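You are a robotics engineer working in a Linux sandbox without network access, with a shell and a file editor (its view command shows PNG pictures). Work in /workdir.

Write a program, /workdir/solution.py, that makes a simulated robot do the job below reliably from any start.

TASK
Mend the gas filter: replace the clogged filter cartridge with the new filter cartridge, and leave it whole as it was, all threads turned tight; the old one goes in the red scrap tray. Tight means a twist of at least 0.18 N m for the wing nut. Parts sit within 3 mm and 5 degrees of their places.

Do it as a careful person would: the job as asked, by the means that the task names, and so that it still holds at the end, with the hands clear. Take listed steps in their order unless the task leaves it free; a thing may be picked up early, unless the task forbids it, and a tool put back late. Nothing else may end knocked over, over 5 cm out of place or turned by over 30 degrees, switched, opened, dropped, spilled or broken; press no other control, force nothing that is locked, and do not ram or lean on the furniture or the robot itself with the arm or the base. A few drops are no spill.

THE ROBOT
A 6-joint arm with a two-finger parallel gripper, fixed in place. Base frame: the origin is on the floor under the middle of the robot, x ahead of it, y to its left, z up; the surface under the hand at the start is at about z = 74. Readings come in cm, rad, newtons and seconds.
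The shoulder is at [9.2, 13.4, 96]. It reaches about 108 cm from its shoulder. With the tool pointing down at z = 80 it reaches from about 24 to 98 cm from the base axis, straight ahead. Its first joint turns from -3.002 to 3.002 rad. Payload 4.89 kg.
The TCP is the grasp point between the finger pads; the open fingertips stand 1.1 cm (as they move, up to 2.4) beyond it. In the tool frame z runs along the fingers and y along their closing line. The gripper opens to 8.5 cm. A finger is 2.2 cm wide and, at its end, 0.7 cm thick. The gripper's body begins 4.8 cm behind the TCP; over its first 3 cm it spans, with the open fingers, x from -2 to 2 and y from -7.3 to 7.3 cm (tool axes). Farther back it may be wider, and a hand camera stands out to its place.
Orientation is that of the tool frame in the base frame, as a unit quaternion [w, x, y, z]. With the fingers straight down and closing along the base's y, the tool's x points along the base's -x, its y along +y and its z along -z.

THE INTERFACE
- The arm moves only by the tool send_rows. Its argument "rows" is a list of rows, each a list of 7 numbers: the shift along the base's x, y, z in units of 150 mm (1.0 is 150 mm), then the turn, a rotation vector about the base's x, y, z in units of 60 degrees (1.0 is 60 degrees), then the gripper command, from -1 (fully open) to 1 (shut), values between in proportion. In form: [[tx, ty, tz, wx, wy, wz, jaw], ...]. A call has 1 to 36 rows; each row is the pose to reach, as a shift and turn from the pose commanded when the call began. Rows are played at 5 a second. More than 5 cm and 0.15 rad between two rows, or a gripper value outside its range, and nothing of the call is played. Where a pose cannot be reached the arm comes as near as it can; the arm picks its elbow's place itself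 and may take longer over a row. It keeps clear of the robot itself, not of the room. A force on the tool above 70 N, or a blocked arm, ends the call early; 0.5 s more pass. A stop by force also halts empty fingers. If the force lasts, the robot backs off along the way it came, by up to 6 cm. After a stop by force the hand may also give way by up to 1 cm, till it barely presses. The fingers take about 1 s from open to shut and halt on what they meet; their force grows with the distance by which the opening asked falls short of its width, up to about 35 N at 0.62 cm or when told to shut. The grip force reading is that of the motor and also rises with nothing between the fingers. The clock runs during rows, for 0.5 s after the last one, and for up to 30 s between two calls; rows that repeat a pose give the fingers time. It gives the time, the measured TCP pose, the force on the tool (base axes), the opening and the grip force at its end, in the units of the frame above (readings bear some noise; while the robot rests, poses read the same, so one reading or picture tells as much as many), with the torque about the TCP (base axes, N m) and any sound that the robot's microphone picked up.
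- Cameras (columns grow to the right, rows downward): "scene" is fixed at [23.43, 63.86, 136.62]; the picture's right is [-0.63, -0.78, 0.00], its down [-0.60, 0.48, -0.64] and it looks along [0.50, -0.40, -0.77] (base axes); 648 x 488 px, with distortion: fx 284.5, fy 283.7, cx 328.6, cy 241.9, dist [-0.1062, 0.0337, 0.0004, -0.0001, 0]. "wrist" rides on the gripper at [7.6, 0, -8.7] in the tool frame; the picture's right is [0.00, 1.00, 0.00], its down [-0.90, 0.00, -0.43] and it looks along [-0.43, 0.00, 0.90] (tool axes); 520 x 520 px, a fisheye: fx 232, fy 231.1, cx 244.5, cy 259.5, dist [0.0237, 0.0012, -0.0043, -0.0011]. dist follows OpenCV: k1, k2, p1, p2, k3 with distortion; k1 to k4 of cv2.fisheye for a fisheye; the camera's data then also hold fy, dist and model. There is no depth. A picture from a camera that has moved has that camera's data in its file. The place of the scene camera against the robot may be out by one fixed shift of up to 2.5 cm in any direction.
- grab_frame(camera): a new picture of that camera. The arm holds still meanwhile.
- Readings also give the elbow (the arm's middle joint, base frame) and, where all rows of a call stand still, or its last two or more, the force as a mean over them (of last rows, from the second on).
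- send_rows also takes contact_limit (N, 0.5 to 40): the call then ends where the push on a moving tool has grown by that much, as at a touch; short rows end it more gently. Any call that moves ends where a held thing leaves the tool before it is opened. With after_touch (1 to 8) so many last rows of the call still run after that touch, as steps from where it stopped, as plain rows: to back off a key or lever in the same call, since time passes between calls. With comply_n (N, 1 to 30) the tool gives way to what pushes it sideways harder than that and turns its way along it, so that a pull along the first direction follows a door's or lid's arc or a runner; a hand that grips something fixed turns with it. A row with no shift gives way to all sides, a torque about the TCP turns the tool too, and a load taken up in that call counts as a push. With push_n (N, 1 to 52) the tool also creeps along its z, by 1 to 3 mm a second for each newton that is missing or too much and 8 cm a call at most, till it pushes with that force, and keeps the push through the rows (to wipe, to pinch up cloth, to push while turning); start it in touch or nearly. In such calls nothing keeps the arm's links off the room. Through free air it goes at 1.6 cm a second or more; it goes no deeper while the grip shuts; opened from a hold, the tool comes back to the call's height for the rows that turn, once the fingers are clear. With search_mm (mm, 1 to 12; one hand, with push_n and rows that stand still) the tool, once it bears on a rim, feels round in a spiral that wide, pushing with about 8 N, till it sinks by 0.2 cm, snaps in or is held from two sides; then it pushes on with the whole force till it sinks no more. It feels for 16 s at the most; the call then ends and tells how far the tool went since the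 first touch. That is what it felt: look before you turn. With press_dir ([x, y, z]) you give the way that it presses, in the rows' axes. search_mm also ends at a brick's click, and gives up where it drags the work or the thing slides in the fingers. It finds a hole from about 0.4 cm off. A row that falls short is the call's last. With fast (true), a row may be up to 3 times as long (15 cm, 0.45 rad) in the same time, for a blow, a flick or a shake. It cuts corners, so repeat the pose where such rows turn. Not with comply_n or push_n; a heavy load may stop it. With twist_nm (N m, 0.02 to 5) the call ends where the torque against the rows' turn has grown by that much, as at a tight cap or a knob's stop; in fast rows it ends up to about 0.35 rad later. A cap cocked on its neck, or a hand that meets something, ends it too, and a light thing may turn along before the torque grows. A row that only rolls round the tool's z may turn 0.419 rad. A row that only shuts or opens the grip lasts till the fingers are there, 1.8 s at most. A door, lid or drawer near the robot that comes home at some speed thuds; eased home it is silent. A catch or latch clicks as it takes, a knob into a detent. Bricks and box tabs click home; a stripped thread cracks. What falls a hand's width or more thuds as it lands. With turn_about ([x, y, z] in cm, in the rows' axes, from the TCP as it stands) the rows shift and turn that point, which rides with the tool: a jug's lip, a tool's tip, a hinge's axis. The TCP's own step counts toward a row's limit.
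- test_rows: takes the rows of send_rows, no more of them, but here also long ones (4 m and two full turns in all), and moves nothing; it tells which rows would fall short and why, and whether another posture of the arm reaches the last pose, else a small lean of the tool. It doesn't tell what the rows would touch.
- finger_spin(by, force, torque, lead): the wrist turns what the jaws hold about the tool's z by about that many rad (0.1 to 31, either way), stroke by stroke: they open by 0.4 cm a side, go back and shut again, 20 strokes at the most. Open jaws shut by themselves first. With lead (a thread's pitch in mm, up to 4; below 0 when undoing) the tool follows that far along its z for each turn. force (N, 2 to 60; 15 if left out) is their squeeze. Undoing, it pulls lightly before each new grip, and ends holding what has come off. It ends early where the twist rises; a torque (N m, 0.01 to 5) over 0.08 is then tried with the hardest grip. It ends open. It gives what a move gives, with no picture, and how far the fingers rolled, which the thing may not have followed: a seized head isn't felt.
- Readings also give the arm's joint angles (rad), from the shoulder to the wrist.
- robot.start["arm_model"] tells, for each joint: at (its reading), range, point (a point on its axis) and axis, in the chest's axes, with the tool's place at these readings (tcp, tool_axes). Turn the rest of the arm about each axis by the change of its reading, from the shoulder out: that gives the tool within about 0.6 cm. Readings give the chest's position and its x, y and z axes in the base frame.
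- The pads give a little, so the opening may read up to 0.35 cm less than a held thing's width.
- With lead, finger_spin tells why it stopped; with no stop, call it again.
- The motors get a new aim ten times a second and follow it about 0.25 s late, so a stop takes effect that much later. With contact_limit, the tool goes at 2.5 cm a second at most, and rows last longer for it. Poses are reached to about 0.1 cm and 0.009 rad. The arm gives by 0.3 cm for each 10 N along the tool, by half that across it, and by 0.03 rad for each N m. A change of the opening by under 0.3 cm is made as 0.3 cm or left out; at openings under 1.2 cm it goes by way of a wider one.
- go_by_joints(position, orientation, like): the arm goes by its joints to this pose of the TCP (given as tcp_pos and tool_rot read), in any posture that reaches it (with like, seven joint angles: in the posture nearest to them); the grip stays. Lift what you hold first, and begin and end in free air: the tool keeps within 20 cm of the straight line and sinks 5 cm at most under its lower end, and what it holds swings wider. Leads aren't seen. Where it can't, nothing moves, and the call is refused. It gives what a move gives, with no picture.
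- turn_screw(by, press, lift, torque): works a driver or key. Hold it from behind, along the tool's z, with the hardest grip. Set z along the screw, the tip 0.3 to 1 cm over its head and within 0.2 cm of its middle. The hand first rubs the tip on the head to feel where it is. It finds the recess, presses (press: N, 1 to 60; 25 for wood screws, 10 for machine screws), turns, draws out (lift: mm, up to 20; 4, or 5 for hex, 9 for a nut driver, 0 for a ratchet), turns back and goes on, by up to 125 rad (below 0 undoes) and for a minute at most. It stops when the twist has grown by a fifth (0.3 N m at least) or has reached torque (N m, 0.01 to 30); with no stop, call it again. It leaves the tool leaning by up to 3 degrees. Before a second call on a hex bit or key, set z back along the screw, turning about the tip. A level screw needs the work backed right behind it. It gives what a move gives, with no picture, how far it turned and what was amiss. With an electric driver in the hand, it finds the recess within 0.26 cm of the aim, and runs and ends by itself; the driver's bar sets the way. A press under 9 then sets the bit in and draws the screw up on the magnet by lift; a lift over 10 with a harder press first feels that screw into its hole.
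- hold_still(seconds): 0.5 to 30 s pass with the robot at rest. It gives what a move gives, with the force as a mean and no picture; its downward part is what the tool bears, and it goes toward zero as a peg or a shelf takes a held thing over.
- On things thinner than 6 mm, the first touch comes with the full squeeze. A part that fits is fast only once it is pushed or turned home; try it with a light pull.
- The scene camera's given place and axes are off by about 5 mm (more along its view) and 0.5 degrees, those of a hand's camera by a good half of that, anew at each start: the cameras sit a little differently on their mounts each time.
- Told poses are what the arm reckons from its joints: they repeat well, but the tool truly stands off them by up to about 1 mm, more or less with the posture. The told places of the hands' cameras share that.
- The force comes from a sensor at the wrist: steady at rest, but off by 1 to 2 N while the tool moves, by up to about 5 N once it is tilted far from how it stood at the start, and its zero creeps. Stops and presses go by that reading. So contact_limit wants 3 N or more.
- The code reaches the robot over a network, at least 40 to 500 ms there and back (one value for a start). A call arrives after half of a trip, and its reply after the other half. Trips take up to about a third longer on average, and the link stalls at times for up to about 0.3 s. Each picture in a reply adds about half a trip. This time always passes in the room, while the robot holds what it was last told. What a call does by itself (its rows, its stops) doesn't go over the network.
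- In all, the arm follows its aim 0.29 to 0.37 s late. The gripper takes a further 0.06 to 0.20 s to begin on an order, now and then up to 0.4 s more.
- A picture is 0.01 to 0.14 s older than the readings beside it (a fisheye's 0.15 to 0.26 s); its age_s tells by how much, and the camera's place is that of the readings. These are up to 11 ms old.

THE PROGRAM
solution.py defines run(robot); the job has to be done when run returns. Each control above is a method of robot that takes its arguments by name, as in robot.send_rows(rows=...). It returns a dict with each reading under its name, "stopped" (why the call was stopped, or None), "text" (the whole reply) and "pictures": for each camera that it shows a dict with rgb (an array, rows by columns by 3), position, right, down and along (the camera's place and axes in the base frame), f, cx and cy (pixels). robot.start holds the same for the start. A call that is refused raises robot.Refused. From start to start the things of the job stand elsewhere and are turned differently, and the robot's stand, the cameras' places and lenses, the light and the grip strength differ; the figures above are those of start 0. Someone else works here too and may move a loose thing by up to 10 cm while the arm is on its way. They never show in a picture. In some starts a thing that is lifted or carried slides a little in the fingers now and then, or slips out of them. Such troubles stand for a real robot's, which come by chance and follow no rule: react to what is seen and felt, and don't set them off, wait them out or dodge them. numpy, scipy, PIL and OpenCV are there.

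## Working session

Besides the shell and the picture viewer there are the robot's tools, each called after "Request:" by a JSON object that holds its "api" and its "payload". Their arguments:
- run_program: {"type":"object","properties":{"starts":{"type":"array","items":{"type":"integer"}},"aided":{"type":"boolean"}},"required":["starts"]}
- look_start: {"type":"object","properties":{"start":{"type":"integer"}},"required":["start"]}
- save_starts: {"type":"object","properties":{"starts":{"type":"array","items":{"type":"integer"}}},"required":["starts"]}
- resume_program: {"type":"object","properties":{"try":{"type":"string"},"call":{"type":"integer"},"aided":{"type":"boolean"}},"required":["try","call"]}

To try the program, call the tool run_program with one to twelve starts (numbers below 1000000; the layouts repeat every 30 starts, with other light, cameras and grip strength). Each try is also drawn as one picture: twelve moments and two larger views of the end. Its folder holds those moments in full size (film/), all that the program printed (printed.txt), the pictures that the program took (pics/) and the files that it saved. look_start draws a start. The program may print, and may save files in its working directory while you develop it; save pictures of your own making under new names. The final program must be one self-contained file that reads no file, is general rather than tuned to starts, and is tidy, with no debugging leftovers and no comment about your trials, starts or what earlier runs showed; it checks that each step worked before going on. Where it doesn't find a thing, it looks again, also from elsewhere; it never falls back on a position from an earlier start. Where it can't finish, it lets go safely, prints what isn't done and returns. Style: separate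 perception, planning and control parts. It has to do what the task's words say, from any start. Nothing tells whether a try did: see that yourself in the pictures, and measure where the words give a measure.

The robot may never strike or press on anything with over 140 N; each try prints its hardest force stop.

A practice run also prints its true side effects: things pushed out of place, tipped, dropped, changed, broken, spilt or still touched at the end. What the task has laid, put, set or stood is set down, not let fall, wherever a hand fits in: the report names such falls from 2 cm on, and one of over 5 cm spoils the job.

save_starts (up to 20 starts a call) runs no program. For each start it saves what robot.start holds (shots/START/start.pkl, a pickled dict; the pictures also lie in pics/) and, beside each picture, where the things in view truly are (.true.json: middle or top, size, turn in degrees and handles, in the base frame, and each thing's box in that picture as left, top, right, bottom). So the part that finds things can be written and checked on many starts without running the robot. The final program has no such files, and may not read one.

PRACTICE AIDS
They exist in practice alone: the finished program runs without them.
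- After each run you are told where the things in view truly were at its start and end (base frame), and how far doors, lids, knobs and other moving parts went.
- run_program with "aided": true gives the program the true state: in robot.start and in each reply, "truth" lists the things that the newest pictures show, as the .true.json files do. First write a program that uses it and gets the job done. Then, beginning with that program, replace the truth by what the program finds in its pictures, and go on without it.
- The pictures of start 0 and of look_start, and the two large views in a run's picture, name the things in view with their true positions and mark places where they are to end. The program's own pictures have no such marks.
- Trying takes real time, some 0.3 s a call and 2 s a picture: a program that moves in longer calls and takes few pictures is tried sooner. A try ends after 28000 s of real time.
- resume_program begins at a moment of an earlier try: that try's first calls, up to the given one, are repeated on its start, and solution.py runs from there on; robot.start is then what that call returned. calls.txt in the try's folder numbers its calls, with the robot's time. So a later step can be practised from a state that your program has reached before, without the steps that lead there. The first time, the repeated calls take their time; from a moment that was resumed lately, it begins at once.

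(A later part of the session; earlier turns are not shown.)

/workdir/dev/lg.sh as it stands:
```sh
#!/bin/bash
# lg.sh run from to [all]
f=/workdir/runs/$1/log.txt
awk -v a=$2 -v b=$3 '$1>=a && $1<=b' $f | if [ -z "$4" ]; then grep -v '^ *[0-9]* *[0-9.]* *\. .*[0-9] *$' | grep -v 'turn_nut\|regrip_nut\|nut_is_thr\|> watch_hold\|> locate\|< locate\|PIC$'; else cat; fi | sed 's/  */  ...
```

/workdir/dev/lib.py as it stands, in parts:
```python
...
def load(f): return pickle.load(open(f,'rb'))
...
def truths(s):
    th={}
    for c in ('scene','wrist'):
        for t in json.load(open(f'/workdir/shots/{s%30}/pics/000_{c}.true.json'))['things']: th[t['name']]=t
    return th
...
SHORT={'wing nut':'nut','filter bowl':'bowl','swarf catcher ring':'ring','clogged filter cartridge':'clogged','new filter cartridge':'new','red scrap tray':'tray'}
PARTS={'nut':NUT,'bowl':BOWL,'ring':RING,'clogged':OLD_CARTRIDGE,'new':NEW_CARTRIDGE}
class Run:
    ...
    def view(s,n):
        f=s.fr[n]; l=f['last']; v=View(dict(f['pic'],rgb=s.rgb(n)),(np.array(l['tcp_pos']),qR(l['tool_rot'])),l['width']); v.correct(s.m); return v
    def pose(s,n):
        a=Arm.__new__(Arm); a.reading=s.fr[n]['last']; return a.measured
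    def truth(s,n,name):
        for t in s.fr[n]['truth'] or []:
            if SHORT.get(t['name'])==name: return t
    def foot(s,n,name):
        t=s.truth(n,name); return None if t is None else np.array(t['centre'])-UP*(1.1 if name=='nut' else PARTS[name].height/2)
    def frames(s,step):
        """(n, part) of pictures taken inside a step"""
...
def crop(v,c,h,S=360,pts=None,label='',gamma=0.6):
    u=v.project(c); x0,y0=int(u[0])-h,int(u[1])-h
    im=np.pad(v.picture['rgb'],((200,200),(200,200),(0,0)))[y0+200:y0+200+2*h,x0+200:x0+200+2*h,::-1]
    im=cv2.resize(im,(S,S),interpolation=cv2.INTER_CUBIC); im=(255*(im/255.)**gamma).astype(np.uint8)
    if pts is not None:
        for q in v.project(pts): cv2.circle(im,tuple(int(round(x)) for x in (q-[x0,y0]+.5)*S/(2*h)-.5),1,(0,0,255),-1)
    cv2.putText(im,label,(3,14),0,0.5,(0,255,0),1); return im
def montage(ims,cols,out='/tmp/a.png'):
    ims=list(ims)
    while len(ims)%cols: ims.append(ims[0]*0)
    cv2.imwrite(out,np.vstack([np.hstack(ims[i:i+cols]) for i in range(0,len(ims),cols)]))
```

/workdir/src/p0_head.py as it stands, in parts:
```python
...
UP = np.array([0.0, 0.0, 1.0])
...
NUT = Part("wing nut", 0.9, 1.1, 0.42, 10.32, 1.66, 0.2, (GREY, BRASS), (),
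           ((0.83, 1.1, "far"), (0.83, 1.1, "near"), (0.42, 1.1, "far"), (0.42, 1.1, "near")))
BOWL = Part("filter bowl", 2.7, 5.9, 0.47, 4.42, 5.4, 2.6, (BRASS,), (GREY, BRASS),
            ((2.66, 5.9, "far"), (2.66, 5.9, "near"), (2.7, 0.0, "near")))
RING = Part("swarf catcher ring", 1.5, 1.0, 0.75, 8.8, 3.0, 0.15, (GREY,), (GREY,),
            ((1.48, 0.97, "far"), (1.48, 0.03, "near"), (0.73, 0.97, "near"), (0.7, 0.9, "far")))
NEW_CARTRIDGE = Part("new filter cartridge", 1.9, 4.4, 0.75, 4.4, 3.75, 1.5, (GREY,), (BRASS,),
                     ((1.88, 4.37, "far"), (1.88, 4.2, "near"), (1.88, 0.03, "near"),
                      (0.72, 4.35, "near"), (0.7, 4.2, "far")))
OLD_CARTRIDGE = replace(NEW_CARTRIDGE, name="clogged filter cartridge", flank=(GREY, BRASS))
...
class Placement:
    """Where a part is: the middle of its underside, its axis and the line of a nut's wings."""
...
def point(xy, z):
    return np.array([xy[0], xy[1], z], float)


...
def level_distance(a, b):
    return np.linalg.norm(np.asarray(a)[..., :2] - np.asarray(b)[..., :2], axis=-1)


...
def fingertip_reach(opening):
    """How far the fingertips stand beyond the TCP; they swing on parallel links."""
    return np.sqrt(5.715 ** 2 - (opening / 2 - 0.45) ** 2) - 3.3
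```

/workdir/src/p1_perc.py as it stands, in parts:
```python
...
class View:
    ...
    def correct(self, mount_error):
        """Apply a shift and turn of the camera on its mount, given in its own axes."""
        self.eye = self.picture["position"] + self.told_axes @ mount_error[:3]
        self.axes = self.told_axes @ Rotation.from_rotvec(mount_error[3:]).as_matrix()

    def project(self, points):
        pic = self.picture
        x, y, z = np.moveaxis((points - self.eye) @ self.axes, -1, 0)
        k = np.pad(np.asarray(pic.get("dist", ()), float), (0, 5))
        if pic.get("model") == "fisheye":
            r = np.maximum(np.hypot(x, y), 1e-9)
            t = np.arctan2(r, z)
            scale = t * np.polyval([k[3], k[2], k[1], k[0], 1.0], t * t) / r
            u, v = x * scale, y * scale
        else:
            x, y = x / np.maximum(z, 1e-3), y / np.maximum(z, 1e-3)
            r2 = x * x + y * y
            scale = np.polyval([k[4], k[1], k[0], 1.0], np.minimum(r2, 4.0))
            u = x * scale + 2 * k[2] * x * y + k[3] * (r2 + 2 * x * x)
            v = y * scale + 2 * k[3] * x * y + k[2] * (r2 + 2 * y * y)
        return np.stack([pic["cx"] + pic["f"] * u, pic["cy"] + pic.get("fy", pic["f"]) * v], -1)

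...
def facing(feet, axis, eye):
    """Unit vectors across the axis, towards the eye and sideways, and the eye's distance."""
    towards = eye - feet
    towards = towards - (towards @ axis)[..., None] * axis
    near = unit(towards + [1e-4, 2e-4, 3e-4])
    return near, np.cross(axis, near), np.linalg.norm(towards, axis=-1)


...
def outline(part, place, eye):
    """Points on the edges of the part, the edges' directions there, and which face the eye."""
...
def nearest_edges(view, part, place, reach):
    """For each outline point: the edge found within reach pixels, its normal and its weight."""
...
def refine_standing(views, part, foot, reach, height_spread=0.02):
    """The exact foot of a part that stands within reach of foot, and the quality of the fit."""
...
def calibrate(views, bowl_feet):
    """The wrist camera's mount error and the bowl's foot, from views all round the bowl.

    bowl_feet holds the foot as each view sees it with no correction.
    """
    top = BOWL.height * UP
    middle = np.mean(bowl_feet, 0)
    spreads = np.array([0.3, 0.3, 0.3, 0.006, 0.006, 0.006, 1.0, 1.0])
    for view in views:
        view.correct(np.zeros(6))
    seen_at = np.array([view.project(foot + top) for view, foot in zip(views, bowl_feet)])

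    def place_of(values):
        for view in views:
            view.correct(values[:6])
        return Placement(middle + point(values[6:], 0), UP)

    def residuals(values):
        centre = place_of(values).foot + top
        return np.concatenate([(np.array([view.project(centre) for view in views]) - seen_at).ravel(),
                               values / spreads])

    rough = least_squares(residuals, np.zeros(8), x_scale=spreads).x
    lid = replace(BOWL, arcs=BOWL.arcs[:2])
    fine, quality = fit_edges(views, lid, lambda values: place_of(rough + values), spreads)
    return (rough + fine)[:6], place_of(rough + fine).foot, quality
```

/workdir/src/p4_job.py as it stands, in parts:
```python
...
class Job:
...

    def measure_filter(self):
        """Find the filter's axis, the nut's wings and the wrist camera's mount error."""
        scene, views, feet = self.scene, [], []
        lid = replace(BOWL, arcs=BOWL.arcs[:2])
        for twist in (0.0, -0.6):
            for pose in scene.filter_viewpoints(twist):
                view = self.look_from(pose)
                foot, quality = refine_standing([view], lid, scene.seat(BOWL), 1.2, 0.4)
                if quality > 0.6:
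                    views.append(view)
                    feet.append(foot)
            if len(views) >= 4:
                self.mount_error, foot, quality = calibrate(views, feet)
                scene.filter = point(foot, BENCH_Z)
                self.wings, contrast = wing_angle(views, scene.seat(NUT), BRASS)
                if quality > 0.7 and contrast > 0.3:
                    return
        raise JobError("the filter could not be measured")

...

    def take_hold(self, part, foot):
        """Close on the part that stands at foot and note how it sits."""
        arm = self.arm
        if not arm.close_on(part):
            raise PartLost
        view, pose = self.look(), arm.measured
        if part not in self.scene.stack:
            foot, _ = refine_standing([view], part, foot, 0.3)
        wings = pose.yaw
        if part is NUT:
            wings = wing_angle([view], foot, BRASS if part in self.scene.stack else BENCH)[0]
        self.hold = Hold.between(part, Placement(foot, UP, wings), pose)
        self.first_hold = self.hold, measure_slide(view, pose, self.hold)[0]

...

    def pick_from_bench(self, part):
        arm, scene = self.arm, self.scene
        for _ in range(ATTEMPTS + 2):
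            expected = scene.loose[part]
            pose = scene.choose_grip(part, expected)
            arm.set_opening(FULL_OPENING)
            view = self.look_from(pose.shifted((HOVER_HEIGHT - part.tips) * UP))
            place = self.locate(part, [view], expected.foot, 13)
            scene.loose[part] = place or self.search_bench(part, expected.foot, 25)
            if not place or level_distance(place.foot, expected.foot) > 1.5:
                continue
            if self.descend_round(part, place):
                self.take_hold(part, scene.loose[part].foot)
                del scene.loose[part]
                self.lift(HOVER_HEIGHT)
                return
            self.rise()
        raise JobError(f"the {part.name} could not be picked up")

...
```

Request:
{"api": "run_program", "payload": {"starts": [0,1,2,3,5,8,11,14,17,21,23,25], "aided": true}}

```text
start 0: the program ran to its end; ended at 672 s after 344 calls; force stops 0; side effects: none; picture: runs/014_start0/film.png
truly, at the start (base frame, cm): new filter cartridge middle [35.7, 69.8, 76.2], turned 162.0 degrees; filter bowl middle [54.5, 50.0, 81.3], turned -90.0 degrees; wing nut middle [54.5, 50.0, 85.4], turned -90.0 degrees; scrap top [53.9, 34.8, 74.4], turned -90.0 degrees; ear defenders middle [90.0, -2.0, 78.1], turned -60.0 degrees
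truly, at the end (base frame, cm): filter bowl middle [54.5, 50.0, 81.3], turned -102.0 degrees; wing nut middle [54.5, 50.0, 85.4], turned 82.0 degrees; clogged filter cartridge middle [54.0, 34.5, 76.6], turned -89.0 degrees; scrap top [53.9, 34.8, 74.4], turned -90.0 degrees; filter leaflet middle [76.2, 52.6, 87.3], turned -79.0 degrees; red scrap tray middle [53.9, 34.8, 75.5], turned -90.0 degrees
The filter is mended.

start 1: the program ran to its end; ended at 732 s after 330 calls; force stops 0; side effects: none; picture: runs/014_start1/film.png
truly, at the start (base frame, cm): new filter cartridge middle [72.6, 5.9, 76.2], turned -1.0 degrees; filter bowl middle [69.5, -15.0, 81.3], turned -90.0 degrees; wing nut middle [69.5, -15.0, 85.4], turned -90.0 degrees; scrap top [69.0, -35.6, 74.4], turned -73.0 degrees
truly, at the end (base frame, cm): filter bowl middle [69.5, -15.0, 81.3], turned -79.0 degrees; wing nut middle [69.5, -15.0, 85.4], turned 77.0 degrees; clogged filter cartridge middle [69.0, -35.5, 76.6], turned -90.0 degrees; scrap top [69.0, -35.6, 74.4], turned -73.0 degrees; red scrap tray middle [69.0, -35.6, 75.5], turned -73.0 degrees; filter leaflet middle [97.5, -27.4, 87.3], turned -100.0 degrees
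The filter is mended.

start 2: the program ran to its end; ended at 490 s after 220 calls; force stops 0; side effects: none; picture: runs/014_start2/film.png
truly, at the start (base frame, cm): new filter cartridge middle [67.8, 55.4, 76.2], turned -106.0 degrees; filter bowl middle [59.5, 50.0, 81.3], turned -90.0 degrees; wing nut middle [59.5, 50.0, 85.4], turned -90.0 degrees; scrap top [54.9, 23.9, 74.4], turned -55.0 degrees
truly, at the end (base frame, cm): new filter cartridge middle [59.5, 50.1, 80.6], turned -82.0 degrees; swarf catcher ring middle [53.0, 47.6, 74.5], turned -95.0 degrees; filter bowl middle [49.2, 61.7, 77.0], turned -135.0 degrees; wing nut middle [44.2, 52.8, 75.1], turned 89.0 degrees; clogged filter cartridge middle [55.0, 23.5, 76.6], turned -90.0 degrees; scrap top [54.9, 23.9, 74.4], turned -55.0 degrees; filter leaflet middle [84.4, 51.2, 87.3], turned -82.0 degrees; red scrap tray middle [54.9, 23.9, 75.5], turned -55.0 degrees
Stopped: the swarf catcher ring keeps getting lost. Not done: fit the ring; fit the bowl; start the wing nut; tighten the wing nut; clear the hand.

start 3: the program ran to its end; ended at 722 s after 330 calls; force stops 0; side effects: none; picture: runs/014_start3/film.png
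truly, at the start (base frame, cm): new filter cartridge middle [61.2, 56.8, 76.2], turned 87.0 degrees; filter bowl middle [54.5, 45.0, 81.3], turned -90.0 degrees; wing nut middle [54.5, 45.0, 85.4], turned -90.0 degrees; scrap top [58.8, 18.6, 74.4], turned -107.0 degrees; red scrap tray middle [58.8, 18.6, 75.5], turned -107.0 degrees
truly, at the end (base frame, cm): filter bowl middle [54.4, 45.0, 81.3], turned -165.0 degrees; wing nut middle [54.5, 45.0, 85.4], turned 82.0 degrees; clogged filter cartridge middle [58.5, 17.9, 76.6], turned -92.0 degrees; scrap top [58.8, 18.6, 74.4], turned -107.0 degrees; filter leaflet middle [80.5, 57.2, 87.3], turned -96.0 degrees; red scrap tray middle [58.8, 18.6, 75.5], turned -107.0 degrees
The filter is mended.

start 5: the program ran to its end; ended at 754 s after 369 calls; force stops 0; side effects: gf nut is still touched; picture: runs/014_start5/film.png
truly, at the start (base frame, cm): new filter cartridge middle [41.3, 36.8, 76.2], turned 64.0 degrees; filter bowl middle [54.5, 40.0, 81.3], turned -90.0 degrees; wing nut middle [54.5, 40.0, 85.4], turned -90.0 degrees; scrap top [54.6, 21.6, 74.4], turned -99.0 degrees
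truly, at the end (base frame, cm): filter bowl middle [54.4, 39.8, 81.8], turned -109.0 degrees; wing nut middle [55.5, 38.3, 87.6], turned -22.0 degrees; clogged filter cartridge middle [54.5, 21.6, 76.6], turned -90.0 degrees; scrap top [54.6, 21.6, 74.4], turned -99.0 degrees; red scrap tray middle [54.6, 21.6, 75.5], turned -99.0 degrees; filter leaflet middle [78.2, 45.7, 87.3], turned -101.0 degrees
Stopped: the wing nut does not catch its thread. Not done: start the wing nut; tighten the wing nut; clear the hand.

start 8: the program ran to its end; ended at 753 s after 329 calls; force stops 0; side effects: none; picture: runs/014_start8/film.png
truly, at the start (base frame, cm): new filter cartridge middle [75.9, 66.1, 76.2], turned 177.0 degrees; filter bowl middle [64.5, 60.0, 81.3], turned -90.0 degrees; wing nut middle [64.5, 60.0, 85.4], turned -90.0 degrees; scrap top [73.3, 35.8, 74.4], turned -88.0 degrees
truly, at the end (base frame, cm): filter bowl middle [64.5, 60.1, 81.3], turned -99.0 degrees; wing nut middle [64.5, 60.0, 85.4], turned -102.0 degrees; clogged filter cartridge middle [73.0, 36.0, 76.6], turned -90.0 degrees; scrap top [73.3, 35.8, 74.4], turned -88.0 degrees; red scrap tray middle [73.3, 35.8, 75.5], turned -88.0 degrees; filter leaflet middle [91.5, 69.2, 87.3], turned -90.0 degrees
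The filter is mended.

start 11: the program ran to its end; ended at 668 s after 316 calls; force stops 0; side effects: gf bowl is still touched; picture: runs/014_start11/film.png
truly, at the start (base frame, cm): new filter cartridge middle [90.4, -58.1, 76.2], turned 53.0 degrees; filter bowl middle [60.0, -59.5, 81.3], turned -180.0 degrees; wing nut middle [60.0, -59.5, 85.4], turned -180.0 degrees; scrap top [33.3, -54.5, 74.4], turned 165.0 degrees; red scrap tray middle [33.3, -54.5, 75.5], turned 165.0 degrees
truly, at the end (base frame, cm): new filter cartridge middle [60.0, -59.5, 80.6], turned 175.0 degrees; swarf catcher ring middle [60.0, -59.5, 83.3], turned -2.0 degrees; filter bowl middle [60.0, -59.4, 88.1], turned -174.0 degrees; wing nut middle [54.3, -45.0, 75.1], turned -150.0 degrees; clogged filter cartridge middle [33.0, -54.6, 76.6], turned 176.0 degrees; scrap top [33.3, -54.5, 74.4], turned 165.0 degrees; filter leaflet middle [55.9, -86.9, 87.3], turned 163.0 degrees; red scrap tray middle [33.3, -54.5, 75.5], turned 165.0 degrees
Stopped: the filter bowl does not go onto the post. Not done: fit the bowl; start the wing nut; tighten the wing nut; clear the hand.

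start 14: the program ran to its end; ended at 706 s after 343 calls; force stops 0; side effects: none; picture: runs/014_start14/film.png
truly, at the start (base frame, cm): new filter cartridge middle [71.0, 62.6, 76.2], turned 108.0 degrees; filter bowl middle [59.5, 55.0, 81.3], turned -90.0 degrees; wing nut middle [59.5, 55.0, 85.4], turned -90.0 degrees; scrap top [59.8, 28.5, 74.4], turned -74.0 degrees; red scrap tray middle [59.8, 28.5, 75.5], turned -74.0 degrees
truly, at the end (base frame, cm): filter bowl middle [59.5, 55.0, 81.3], turned -90.0 degrees; wing nut middle [59.5, 55.0, 85.4], turned 75.0 degrees; clogged filter cartridge middle [59.5, 28.4, 76.6], turned -90.0 degrees; scrap top [59.8, 28.5, 74.4], turned -74.0 degrees; filter leaflet middle [91.3, 47.6, 87.3], turned -93.0 degrees; red scrap tray middle [59.8, 28.5, 75.5], turned -74.0 degrees
The filter is mended.

start 17: the program ran to its end; ended at 634 s after 332 calls; force stops 0; side effects: none; picture: runs/014_start17/film.png
truly, at the start (base frame, cm): new filter cartridge middle [63.3, 40.8, 76.2], turned -59.0 degrees; filter bowl middle [54.5, 45.0, 81.3], turned -90.0 degrees; wing nut middle [54.5, 45.0, 85.4], turned -90.0 degrees; scrap top [47.9, 18.4, 74.4], turned -51.0 degrees
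truly, at the end (base frame, cm): filter bowl middle [54.5, 45.0, 81.3], turned -83.0 degrees; wing nut middle [54.5, 45.0, 85.4], turned 80.0 degrees; clogged filter cartridge middle [45.4, 16.5, 76.6], turned -92.0 degrees; scrap top [47.9, 18.4, 74.4], turned -51.0 degrees; filter leaflet middle [88.7, 50.7, 87.3], turned -97.0 degrees; red scrap tray middle [47.9, 18.4, 75.5], turned -51.0 degrees
The filter is mended.

start 21: the program ran to its end; ended at 671 s after 348 calls; force stops 0; side effects: none; picture: runs/014_start21/film.png
truly, at the start (base frame, cm): new filter cartridge middle [46.9, 24.8, 76.2], turned -11.0 degrees; filter bowl middle [59.5, 40.0, 81.3], turned -90.0 degrees; wing nut middle [59.5, 40.0, 85.4], turned -90.0 degrees; scrap top [58.3, 24.6, 74.4], turned -102.0 degrees
truly, at the end (base frame, cm): filter bowl middle [59.5, 40.0, 81.3], turned -160.0 degrees; wing nut middle [59.5, 40.0, 85.4], turned 83.0 degrees; clogged filter cartridge middle [58.0, 24.5, 76.6], turned -96.0 degrees; scrap top [58.3, 24.6, 74.4], turned -102.0 degrees; filter leaflet middle [83.0, 40.9, 87.3], turned -75.0 degrees; red scrap tray middle [58.3, 24.6, 75.5], turned -102.0 degrees
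The filter is mended.

start 23: the program ran to its end; ended at 202 s after 117 calls; force stops 0; side effects: none; picture: runs/014_start23/film.png
truly, at the start (base frame, cm): new filter cartridge middle [59.7, 82.4, 76.2], turned -76.0 degrees; filter bowl middle [64.5, 60.0, 81.3], turned -90.0 degrees; wing nut middle [64.5, 60.0, 85.4], turned -90.0 degrees; scrap top [55.0, 38.2, 74.4], turned -64.0 degrees; red scrap tray middle [55.0, 38.2, 75.5], turned -64.0 degrees
truly, at the end (base frame, cm): new filter cartridge middle [59.7, 82.4, 76.2], turned -76.0 degrees; filter bowl middle [64.5, 60.0, 81.4], turned -90.0 degrees; wing nut middle [59.2, 60.0, 74.8], turned 126.0 degrees; scrap top [55.0, 38.2, 74.4], turned -64.0 degrees; red scrap tray middle [55.0, 38.2, 75.5], turned -64.0 degrees; filter leaflet middle [96.5, 67.6, 87.3], turned -93.0 degrees
Stopped: the wing nut cannot be reached. Not done: set the wing nut aside; take off the bowl; take off the ring; put the clogged cartridge in the tray; fit the new cartridge; fit the ring; fit the bowl; start the wing nut; tighten the wing nut; clear the hand.

start 25: the program ran to its end; ended at 549 s after 260 calls; force stops 0; side effects: none; picture: runs/014_start25/film.png
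truly, at the start (base frame, cm): new filter cartridge middle [71.7, 63.1, 76.2], turned -56.0 degrees; filter bowl middle [54.5, 45.0, 81.3], turned -90.0 degrees; wing nut middle [54.5, 45.0, 85.4], turned -90.0 degrees; scrap top [53.3, 16.8, 74.4], turned -120.0 degrees
truly, at the end (base frame, cm): filter bowl middle [54.5, 45.0, 81.4], turned -81.0 degrees; wing nut middle [49.3, 54.2, 74.9], turned -75.0 degrees; clogged filter cartridge middle [52.0, 15.0, 76.6], turned -90.0 degrees; scrap top [53.3, 16.8, 74.4], turned -120.0 degrees; filter leaflet middle [79.1, 32.2, 87.3], turned -81.0 degrees; red scrap tray middle [53.3, 16.8, 75.5], turned -120.0 degrees
Stopped: the wing nut cannot be reached. Not done: start the wing nut; tighten the wing nut; clear the hand.
```

```bash
cd /workdir/dev; cat > ev.py <<'E'
from lib import *
for d in sorted(glob.glob('/workdir/runs/%s_*'%sys.argv[1]),key=lambda x:int(x.split('start')[1])):
    R=Run(d.split('/')[-1]); out=[]; prev=None; seen={}
    for n in sorted(R.fr):
        f=R.fr[n]; h=f['hold']
        if h and R.truth(n,h['part']):
            p=R.pose(n); t=R.truth(n,h['part']); c=(np.array(t['centre'])-p.pos)@p.axes
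            key=(h['part'],); P=PARTS[h['part']]
            if prev is None or prev[0]!=key: prev=(key,np.array([0,0,fingertip_reach(P.width)+P.tips-(1.1 if P is NUT else P.height/2)]) if abs(p.lean)<0.05 else c,0)
            if np.linalg.norm(c-prev[1])>0.22 or abs(t['tilt']-prev[2])>1: out.append('%d %s d%s t%d'%(n,h['part'],(c-prev[1]).round(1)[[0,2]].tolist(),t['tilt']))
            prev=(key,c,t['tilt'])
        elif not h: prev=None
        for t in f['truth'] or []:
            k=SHORT.get(t['name'])
            if not k: continue
            if h and h['part']==k: seen.pop(k,None); continue
            if k in seen and np.linalg.norm(np.array(t['centre'])-seen[k])>0.5 and not(k=='nut' and t['centre'][2]>84): out.append('%d MOVED %s %.1f t%d'%(n,k,np.linalg.norm(np.array(t['centre'])-seen[k]),t['tilt']))
            seen[k]=np.array(t['centre'])
    out+=['%s %s'%(l.split()[0],' '.join(l.split()[3:5])) for l in R.log if '> recover' in l or '> search_bench' in l]
    out+=['%s search_mm'%l.split()[0] for l in R.log if 'TEXT' in l]
    out.sort(key=lambda x:int(x.split()[0]))
    print(R.start,':','; '.join(out[:int(sys.argv[2]) if len(sys.argv)>2 else 22]))
E
python ev.py 014; grep -h STOP ../runs/014_*/log.txt | sed 's/.*STOP//; s/row [0-9]*/row/' | sort | uniq -c
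```

```text
0 : 113 recover nut; 171 clogged d[-0.0, 0.2] t0; 193 search_mm; 213 search_mm; 228 bowl d[-0.3, -0.1] t0; 234 search_mm
1 : 175 search_mm; 195 search_mm
2 : 162 MOVED new 8.4 t0; 193 recover ring; 199 recover ring; 205 recover ring; 211 recover ring; 217 recover ring
3 : 153 clogged d[0.1, 0.3] t0; 170 new d[-0.2, 0.1] t0; 175 search_mm; 190 ring d[-0.3, 0.0] t0; 195 search_mm; 210 bowl d[-0.3, -0.1] t0; 216 search_mm
5 : 170 new d[-0.2, 0.0] t0; 175 search_mm; 190 ring d[-0.3, 0.0] t0; 195 search_mm; 216 search_mm; 217 bowl d[-0.0, -0.3] t6; 230 recover nut; 236 MOVED nut 2.3 t90; 250 nut d[-1.7, 0.3] t91; 333 nut d[0.0, -0.1] t97; 369 nut d[-0.0, -0.1] t98
8 : 186 search_mm; 201 bowl d[-0.3, -0.0] t0; 207 search_mm; 214 search_bench nut
11 : 121 recover bowl; 127 search_bench bowl; 133 search_bench bowl; 146 recover bowl; 160 bowl d[-0.3, 0.0] t0; 185 recover clogged; 218 search_mm; 233 ring d[-0.3, 0.0] t0; 238 search_mm; 239 ring d[0.0, -0.3] t1; 252 search_bench bowl; 266 bowl d[-0.9, -0.4] t1; 271 search_mm; 272 bowl d[-0.1, 0.7] t5; 273 search_mm; 281 search_mm; 283 search_mm; 291 search_mm; 293 search_mm; 301 search_mm; 303 search_mm; 308 bowl d[0.0, 0.4] t9
14 : 175 search_mm; 190 ring d[0.7, -0.0] t0; 195 search_mm; 196 ring d[-0.1, -0.1] t20; 210 bowl d[0.2, 0.0] t0; 229 nut d[0.4, 0.0] t0
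17 : 153 clogged d[-0.0, 0.5] t0; 179 search_mm; 199 search_mm; 214 bowl d[-0.3, -0.0] t0; 220 search_mm
21 : 124 recover bowl; 131 MOVED bowl 0.8 t1; 133 bowl d[0.0, -0.8] t1; 147 recover ring; 201 search_mm
23 : 111 recover nut
25 : 173 recover new; 195 search_mm; 217 ring d[0.4, 0.1] t0; 241 search_mm; 256 nut d[0.4, -0.1] t0; 257 recover nut
     31  stopped in row: it sank and bears again, or is held from two sides; the commanded pose is now the measured o
     63  stopped in row: the force on the tool changed by as much as was asked; the commanded pose now lies on the r
     34  stopped in row: the force on the tool changed by as much as was asked; the commanded pose now lies on the ro
      6  stopped in row: the held thing left the tool; the commanded pose is now the measured one
      5  stopped in row: the held thing left the tool; the commanded pose is now the measured one heard: thud
      7  stopped in row: the torque grew by the amount asked; the commanded pose is now the measured one
```

```bash
cd /workdir; for r in 0:113 11:121 11:146 11:185 21:124 21:147 23:111 25:173 25:257 5:230; do s=${r%:*}; n=${r#*:}; echo "== $r"; dev/lg.sh 014_start$s $((n-2)) $n a | grep ' \. ' | sed 's/stopped in//; s/; the commanded.*one//' | cut -c1-130 | tail -2; dev/lg.sh 014_start$s $n $((n+8)) | grep 'PIC ' | head -1; done
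```

```text
== 0:113
 111 204.5 . 3 contact [54.45 50.01 89.27] y112 F [-0.87 -0.46 -0.42] T 0.0 w 1.69 g 29.9 
 113 206.8 . 14 [49.56 58.62 89.28] y93 F [0.0 -0.7 0.0] T 0.0 w 0.72 g 0.1 STOP  row 7: the held thing left the tool; the command
 119 218.0 PIC nut[54.8 59.8 75.1] y88 t0
== 11:121
 119 228.2 . 16 contact [60.01 -59.46 91.24] y-48 F [0.24 -0.61 -0.15] T -0.01 w 5.38 g 22.2 
 121 231.8 . 14 [64.68 -44.59 86.12] y-63 F [0.2 -0.6 1.1] T 0.0 w 4.41 g 0.1 STOP  row 12: the held thing left the tool; the comm
 127 238.9 PIC bowl[64.5 -44.4 77.0] y175 t0
== 11:146
 144 261.5 . 3 [64.18 -44.18 78.6] y-52 F [0.48 -0.8 0.79] T -0.01 w 5.38 g 21.5 
 146 265.6 . 15 contact [64.16 -44.17 85.93] y-52 F [-0.25 -0.18 0.25] T -0.03 w 4.41 g 0.1 STOP  row 15: the held thing left the 
 152 273.0 PIC bowl[64.4 -44.4 77.0] y-180 t0
== 11:185
 183 334.7 . 3 [60.02 -59.49 82.12] y-48 F [0.06 -0.73 1.72] T -0.01 w 3.71 g 20.5 
 185 337.9 . 16 contact [60.02 -59.47 87.19] y-48 F [0.1 0.0 0.6] T -0.03 w 2.73 g 0.0 STOP  row 9: the held thing left the tool; 
 192 349.5 PIC clogged[60.0 -59.5 80.6] y176 t0
== 21:124
 122 228.6 . 3 [59.43 39.98 82.94] y37 F [-0.63 0.16 0.35] T 0.04 w 5.32 g 21.1 
 124 233.6 . 16 contact [59.45 39.97 91.19] y37 F [-0.36 -0.49 -0.17] T 0.01 w 4.4 g 0.0 STOP  row 16: the held thing left the too
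 131 244.2 PIC bowl[59.5 40.0 82.2] y-87 t1
== 21:147
 145 275.9 . 9 contact [59.43 39.97 89.2] y37 F [-0.23 -0.24 0.28] T 0.01 w 2.93 g 21.7 
 147 278.7 . 16 [45.42 46.32 89.26] y48 F [0.0 -0.1 0.3] T 0.01 w 1.96 g 0.0 STOP  row 9: the held thing left the tool; the comman
 153 286.0 PIC ring[49.2 44.6 74.5] y-89 t0
== 23:111
 109 188.7 . 3 contact [64.48 60.04 89.25] y113 F [0.03 -0.05 0.04] T 0.01 w 1.68 g 28.6 
 111 191.0 . 14 [53.33 57.87 89.34] y135 F [-0.4 0.1 0.1] T 0.01 w 0.65 g 0.0 STOP  row 7: the held thing left the tool; the comma
 117 202.0 PIC nut[59.2 60.0 74.8] y126 t104
== 25:173
 171 365.3 . 15 contact [71.89 63.18 85.16] y-16 F [0.0 -0.16 0.39] T 0.0 w 3.71 g 33.9 
 173 367.6 . 18 [71.31 62.6 90.46] y-14 F [0.3 0.2 0.7] T 0.01 w 2.82 g 0.1 STOP  row 4: the held thing left the tool; the command
 179 375.7 PIC new[72.9 62.9 76.2] y-63 t0
== 25:257
 255 540.6 . 15 contact [41.11 52.96 83.84] y67 F [-0.75 0.16 -0.07] T -0.01 w 1.66 g 37.8 
 257 544.1 . 14 [52.6 46.25 89.29] y87 F [-1.0 0.0 0.2] T 0.01 w 0.67 g 0.0 STOP  row 10: the held thing left the tool; the comman
== 5:230
 228 476.5 . 3 [46.03 52.68 76.63] y51 F [0.02 -0.15 0.55] T 0.02 w 1.63 g 21.7 
 230 479.6 . 15 contact [45.99 52.66 81.25] y51 F [-0.4 0.5 0.3] T -0.03 w 0.7 g 0.1 STOP  row 9: the held thing left the tool; th
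 236 489.3 PIC nut[43.9 53.6 74.9] y75 t90
```

```bash
cd /workdir/dev; cat > ba.py <<'E'
from lib import *
from scipy.sparse import lil_matrix
np.set_printoptions(linewidth=200,suppress=True)
ARCS={'bowl':[(2.66,5.9,'far'),(2.66,5.9,'near'),(2.7,0.0,'near'),(0.47,5.9,'near'),(0.47,5.8,'far')],
 'ring':[(1.48,.97,'far'),(1.48,.03,'near'),(.73,.97,'near'),(.7,.9,'far')],
 'new':[(1.88,4.37,'far'),(1.88,4.2,'near'),(1.88,.03,'near'),(.72,4.35,'near'),(.7,4.2,'far')],
 'nut':[(.76,1.2,'far'),(.9,0.0,'near'),(.42,1.2,'far'),(.42,1.2,'near')]}
def mk(A): return {k:replace(PARTS[k],arcs=tuple(v)) for k,v in A.items()}
items=[]; runs=[Run(d.split('/')[-1]) for d in sorted(glob.glob('/workdir/runs/014_*'))]; places={}
for ri,R in enumerate(runs):
    fr=[(n,'bowl',True) for n,_ in R.frames('measure_filter')]+[(n,p,False) for st in('pick_from_bench','descend_round','take_hold') for n,p in R.frames(st)]
    for n,p,cal in fr:
        t=R.truth(n,p)
        if p not in ARCS or t is None or t['tilt']>0: continue
        f=R.foot(n,p)
        if not cal and f[2]>74.2: continue
        f[2]=74+BOWL.seat if cal else 74
        v=R.view(n)
        if level_distance(v.tool[0],f)>8: continue
        key=(ri,p,tuple(f.round(1))); places.setdefault(key,len(places)); items.append([ri,p,v,f,places[key],cal,n])
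print(len(items),len(places))
names=list(ARCS); off={}; k=0
for p in names: off[p]=k; k+=2*len(ARCS[p])
NS=k; x=np.zeros(NS+6*len(runs)+3*len(places))
def arcs(x): return {p:[(r+x[off[p]+2*i],h+x[off[p]+2*i+1],s) for i,(r,h,s) in enumerate(ARCS[p])] for p in names}
def cnt(p): return [int(np.clip(12*r,9,26)) for r,h,s in ARCS[p]]
def outl(p,A,foot,eye):
    near,side,dist=facing(foot,UP,eye); P=[];T=[];V=[]
    for (r,h,half),c in zip(A[p],cnt(p)):
        a=np.linspace(-1.45,1.45,c)+(np.pi if half=='far' else 0); cs,sn=np.cos(a)[:,None],np.sin(a)[:,None]
        P.append(foot+h*UP+r*(cs*near+sn*side)); T.append(cs*side-sn*near); V.append((h>PARTS[p].height/2)|(cs[:,0]*dist>1.3*r))
    return np.concatenate(P),np.concatenate(T),np.concatenate(V)
import lib
for it in range(3):
    A=arcs(x); PP=mk(A); E=[]
    for ri,p,v,f,pi,cal,n in items:
        v.correct(x[NS+6*ri:NS+6*ri+6] if it else runs[ri].m)
        lib.outline=lambda part,place,eye,p=p:(lambda o:(o[0],o[1],o[2]&((o[0][:,2]-place.foot[2]>5.5)&(level_distance(o[0],place.foot)>1) if cal else True)))(outl(p,A,place.foot,eye))
        g,q=refine_standing([v],PP[p],f,0.5,0.3); e=nearest_edges(v,PP[p],Placement(g,UP),2.0); E.append((e[0],e[1],e[2]*(q>0.5)))
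    sig=np.concatenate([np.full(NS,0.1),np.tile([.15,.15,.15,.003,.003,.003],len(runs)),np.tile([.08,.08,.04],len(places))])
    P0=NS+6*len(runs)
    def res(x):
        A=arcs(x); o=[]
        for (ri,p,v,f,pi,cal,n),(fo,no,w) in zip(items,E):
            v.correct(x[NS+6*ri:NS+6*ri+6]); m=((v.project(outl(p,A,f+x[P0+3*pi:P0+3*pi+3],v.eye)[0])-fo)*no).sum(1)
            o.append(1.0*w*m/(1+(m/(2.0 if it==0 else 0.7))**2)**0.3)
        return np.concatenate(o+[x/sig])
    S=lil_matrix((len(res(x)),len(x)),dtype=int); r0=0
    for (ri,p,v,f,pi,cal,n),e in zip(items,E):
        for i,c in enumerate(cnt(p)): S[r0:r0+c,off[p]+2*i:off[p]+2*i+2]=1; S[r0:r0+c,NS+6*ri:NS+6*ri+6]=1; S[r0:r0+c,P0+3*pi:P0+3*pi+3]=1; r0+=c
    for i in range(len(x)): S[r0+i,i]=1
    r=least_squares(res,x,jac_sparsity=S,x_scale=sig,max_nfev=25,tr_options=dict(maxiter=400)); x=r.x; print('cost',r.cost)
for p,a in arcs(x).items(): print(p,[(round(float(r),2),round(float(h),2),s) for r,h,s in a])
M=x[NS:P0].reshape(-1,6)*[1,1,1,100,100,100]; print(M.round(2)); print(M.mean(0).round(2),M.std(0).round(2)); print(x[P0:].reshape(-1,3).std(0),x[P0:].reshape(-1,3).mean(0))
pickle.dump({R.name:x[NS+6*i:NS+6*i+6] for i,R in enumerate(runs)},open('ba.pkl','wb'))
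E
time python ba.py
```

```text
219 79
cost 1074.7082769168603
cost 583.8138572489637
cost 537.2831349376772
bowl [(2.65, 5.72, 'far'), (2.63, 5.82, 'near'), (2.72, 0.07, 'near'), (0.39, 5.96, 'near'), (0.4, 5.68, 'far')]
ring [(1.45, 1.03, 'far'), (1.5, 0.12, 'near'), (0.69, 0.95, 'near'), (0.68, 0.93, 'far')]
new [(1.86, 4.45, 'far'), (1.89, 4.24, 'near'), (1.88, 0.07, 'near'), (0.71, 4.43, 'near'), (0.68, 4.2, 'far')]
nut [(0.81, 1.14, 'far'), (0.87, 0.02, 'near'), (0.37, 1.21, 'far'), (0.37, 1.16, 'near')]
[[ 0.22 -0.05  0.04 -0.    0.25  0.11]
 [-0.13  0.18 -0.03 -0.08  0.12 -0.08]
 [ 0.19  0.09  0.02 -0.19 -0.1  -0.04]
 [ 0.03 -0.06  0.75 -0.32  0.09  0.19]
 [ 0.34  0.08  0.28 -0.7   0.43  0.22]
 [ 0.12  0.1   0.16 -0.12  0.2  -0.02]
 [-0.14  0.12  0.37 -0.16  0.27  0.05]
 [ 0.26  0.34 -0.17 -0.16  0.18 -0.06]
 [ 0.2   0.06  0.63  0.05  0.44 -0.02]
 [ 0.24  0.17  0.01 -0.5   0.49  0.05]
 [-0.02  0.11 -0.11  0.07  0.15 -0.06]
 [-0.19 -0.06 -0.   -0.46 -0.13  0.02]]
[ 0.09  0.09  0.16 -0.21  0.2   0.03] [0.17 0.11 0.28 0.23 0.19 0.1 ]
[0.04970972 0.04821605 0.01086273] [-0.01854132  0.01204019  0.00013218]
real	1m16.876s
user	1m22.567s
sys	0m1.562s
```

```bash
cd /workdir; python - <<'E'
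s=open('src/p0_head.py').read()
s=s.replace('((0.83, 1.1, "far"), (0.83, 1.1, "near"), (0.42, 1.1, "far"), (0.42, 1.1, "near"))','((0.81, 1.14, "far"), (0.87, 0.02, "near"), (0.37, 1.21, "far"), (0.37, 1.16, "near"))')
s=s.replace('((2.66, 5.9, "far"), (2.66, 5.9, "near"), (2.7, 0.0, "near"))','((2.65, 5.72, "far"), (2.63, 5.82, "near"), (2.72, 0.07, "near"),\n             (0.39, 5.96, "near"), (0.4, 5.68, "far"))')
s=s.replace('((1.48, 0.97, "far"), (1.48, 0.03, "near"), (0.73, 0.97, "near"), (0.7, 0.9, "far"))','((1.45, 1.03, "far"), (1.5, 0.12, "near"), (0.69, 0.95, "near"), (0.68, 0.93, "far"))')
s=s.replace('''((1.88, 4.37, "far"), (1.88, 4.2, "near"), (1.88, 0.03, "near"),
                      (0.72, 4.35, "near"), (0.7, 4.2, "far"))''','''((1.86, 4.45, "far"), (1.89, 4.24, "near"), (1.88, 0.07, "near"),
                      (0.71, 4.43, "near"), (0.68, 4.2, "far"))''')
open('src/p0_head.py','w').write(s)
s=open('src/p1_perc.py').read()
s=s.replace('''pic["cy"] + pic.get("fy", pic["f"]) * v], -1)''','''pic["cy"] + pic.get("fy", pic["f"]) * v], -1) - 0.5''')
s=s.replace("[0.3, 0.3, 0.3, 0.006, 0.006, 0.006, 1.0, 1.0]","[0.2, 0.2, 0.4, 0.002, 0.002, 0.002, 1.0, 1.0]")
open('src/p1_perc.py','w').write(s)
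E
cd dev; cat > t5.py <<'E'
from lib import *
np.set_printoptions(linewidth=200,suppress=True)
BA=load('ba.pkl'); M={}; errs={}
for name in BA:
    R=Run(name); R.m=np.zeros(6); c=point(truths(R.start)['filter bowl']['centre'],74+BOWL.seat); lid=replace(BOWL,arcs=BOWL.arcs[:2])
    vs=[R.view(n) for n,_ in R.frames('measure_filter')[:6]]; ff=[refine_standing([v],lid,c+[.3,-.3,0],1.2,0.4) for v in vs]
    m,f,q=calibrate(vs,[a for a,b in ff]); M[name]=(m,point(f,74)); R.m=m
    print(R.start,'q',[round(b,2) for a,b in ff],round(q,2),'axis',(f-c)[:2].round(2),'dm',((m-BA[name])[:3]).round(2),(m[3:]*100).round(2))
    for st in('pick_from_bench','descend_round','take_hold'):
        for n,p in R.frames(st):
            t=R.truth(n,p)
            if t is None or t['tilt']>0 or R.foot(n,p)[2]>74.2: continue
            f=point(R.foot(n,p),74); v=R.view(n)
            if level_distance(v.tool[0],f)>8: continue
            g,q=refine_standing([v],PARTS[p],f+[.2,-.15,0],0.6); errs.setdefault((p,st),[]).append([*((g-f)@v.tool[1])[:2],q])
for k,e in sorted(errs.items()): e=np.array(e); print(k,len(e),e.mean(0).round(2),e.std(0).round(2),np.abs(e[:,:2]).max(0).round(2),e[:,2].min().round(2))
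pickle.dump(M,open('cal.pkl','wb'))
E
python t5.py
```

```text
0 q [0.94, 0.94, 0.84, 0.98, 0.79, 0.96] 0.86 axis [-0.07  0.04] dm [ 0.   -0.   -0.05] [0.1  0.01 0.07]
1 q [0.81, 0.98, 0.79, 0.88, 0.8, 0.88] 0.84 axis [0.02 0.04] dm [-0.01 -0.04  0.02] [-0.06 -0.04 -0.18]
11 q [0.84, 0.88, 0.88, 0.9, 0.86, 0.92] 0.9 axis [-0.01  0.07] dm [-0.05 -0.05  0.02] [-0.12  0.03 -0.02]
14 q [0.88, 0.55, 0.82, 0.98, 0.78, 0.9] 0.5 axis [ 0.22 -0.05] dm [-0.06  0.64 -1.59] [-0.08 -0.02  0.15]
17 q [0.82, 0.96, 0.94, 0.9, 0.84, 0.92] 0.9 axis [-0.04 -0.04] dm [ 0.02  0.11 -0.14] [-0.27  0.09  0.2 ]
2 q [0.81, 0.89, 0.78, 0.94, 0.87, 0.86] 0.87 axis [-0.02  0.09] dm [-0.01  0.04 -0.11] [-0.01  0.05 -0.07]
21 q [0.77, 0.9, 0.92, 0.98, 0.9, 0.94] 0.88 axis [-0.07 -0.02] dm [ 0.    0.1  -0.25] [-0.05  0.01 -0.06]
23 q [0.83, 0.9, 0.98, 0.86, 0.88] 0.89 axis [-0.01  0.04] dm [-0.01 -0.12  0.25] [ 0.04  0.05 -0.16]
25 q [0.76, 0.89, 0.82, 0.96, 0.8, 0.92] 0.85 axis [0.01 0.07] dm [ 0.04  0.18 -0.47] [-0.05  0.05 -0.18]
3 q [0.86, 0.9, 0.88, 0.98, 0.85, 0.92] 0.87 axis [-0.03 -0.03] dm [0.03 0.01 0.05] [-0.05  0.08 -0.03]
5 q [0.76, 0.94, 0.85, 0.9, 0.78, 0.94] 0.87 axis [ 0.05 -0.04] dm [-0.02 -0.13  0.12] [-0.08  0.01 -0.09]
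8 q [0.9, 0.88, 0.94, 0.79, 0.96] 0.91 axis [-0.09  0.04] dm [-0.05  0.03 -0.02] [-0.15 -0.04 -0.05]
('bowl', 'descend_round') 13 [-0.05 -0.02  0.81] [0.2  0.13 0.22] [0.63 0.43] 0.37
('bowl', 'pick_from_bench') 16 [0.01 0.04 0.89] [0.13 0.06 0.15] [0.39 0.17] 0.44
('bowl', 'take_hold') 12 [-0.07 -0.01  0.79] [0.21 0.13 0.2 ] [0.63 0.42] 0.3
('new', 'descend_round') 12 [-0.21 -0.01  0.76] [0.28 0.08 0.2 ] [0.82 0.14] 0.31
('new', 'pick_from_bench') 13 [-0.06 -0.    0.74] [0.16 0.05 0.18] [0.47 0.08] 0.45
('new', 'take_hold') 12 [-0.21  0.02  0.74] [0.26 0.05 0.17] [0.76 0.09] 0.43
('nut', 'descend_round') 10 [-0.08  0.04  0.8 ] [0.19 0.09 0.08] [0.45 0.29] 0.62
('nut', 'pick_from_bench') 12 [-0.07 -0.01  0.79] [0.22 0.06 0.1 ] [0.7  0.12] 0.55
('nut', 'take_hold') 10 [-0.05  0.07  0.76] [0.13 0.15 0.06] [0.4 0.5] 0.68
('ring', 'descend_round') 13 [-0.1   0.04  0.79] [0.21 0.11 0.23] [0.51 0.4 ] 0.39
('ring', 'pick_from_bench') 14 [-0.09  0.01  0.85] [0.21 0.05 0.13] [0.69 0.09] 0.45
('ring', 'take_hold') 12 [-0.1  -0.01  0.78] [0.21 0.06 0.16] [0.67 0.16] 0.48
```

```bash
cd /workdir/dev; cat > t6.py <<'E'
from lib import *
BA=load('ba.pkl'); ims=[]
for name in ('014_start25','014_start14'):
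    R=Run(name); R.m=BA[name]*[1,1,1,0,0,0]; c=point(truths(R.start)['filter bowl']['centre'],74+BOWL.seat); lid=replace(BOWL,arcs=BOWL.arcs[:2])
    for n,_ in R.frames('measure_filter')[:4]:
        v=R.view(n); g,q=refine_standing([v],lid,c+[.3,-.3,0],1.2,0.4)
        ims.append(crop(v,c+5.9*UP,64,420,outline(lid,Placement(g,UP),v.eye)[0][::2],'%d %s %.2f'%(n,(g-c).round(2),q),0.8))
montage(ims,4)
E
python t6.py
```

```text
(no output)
```

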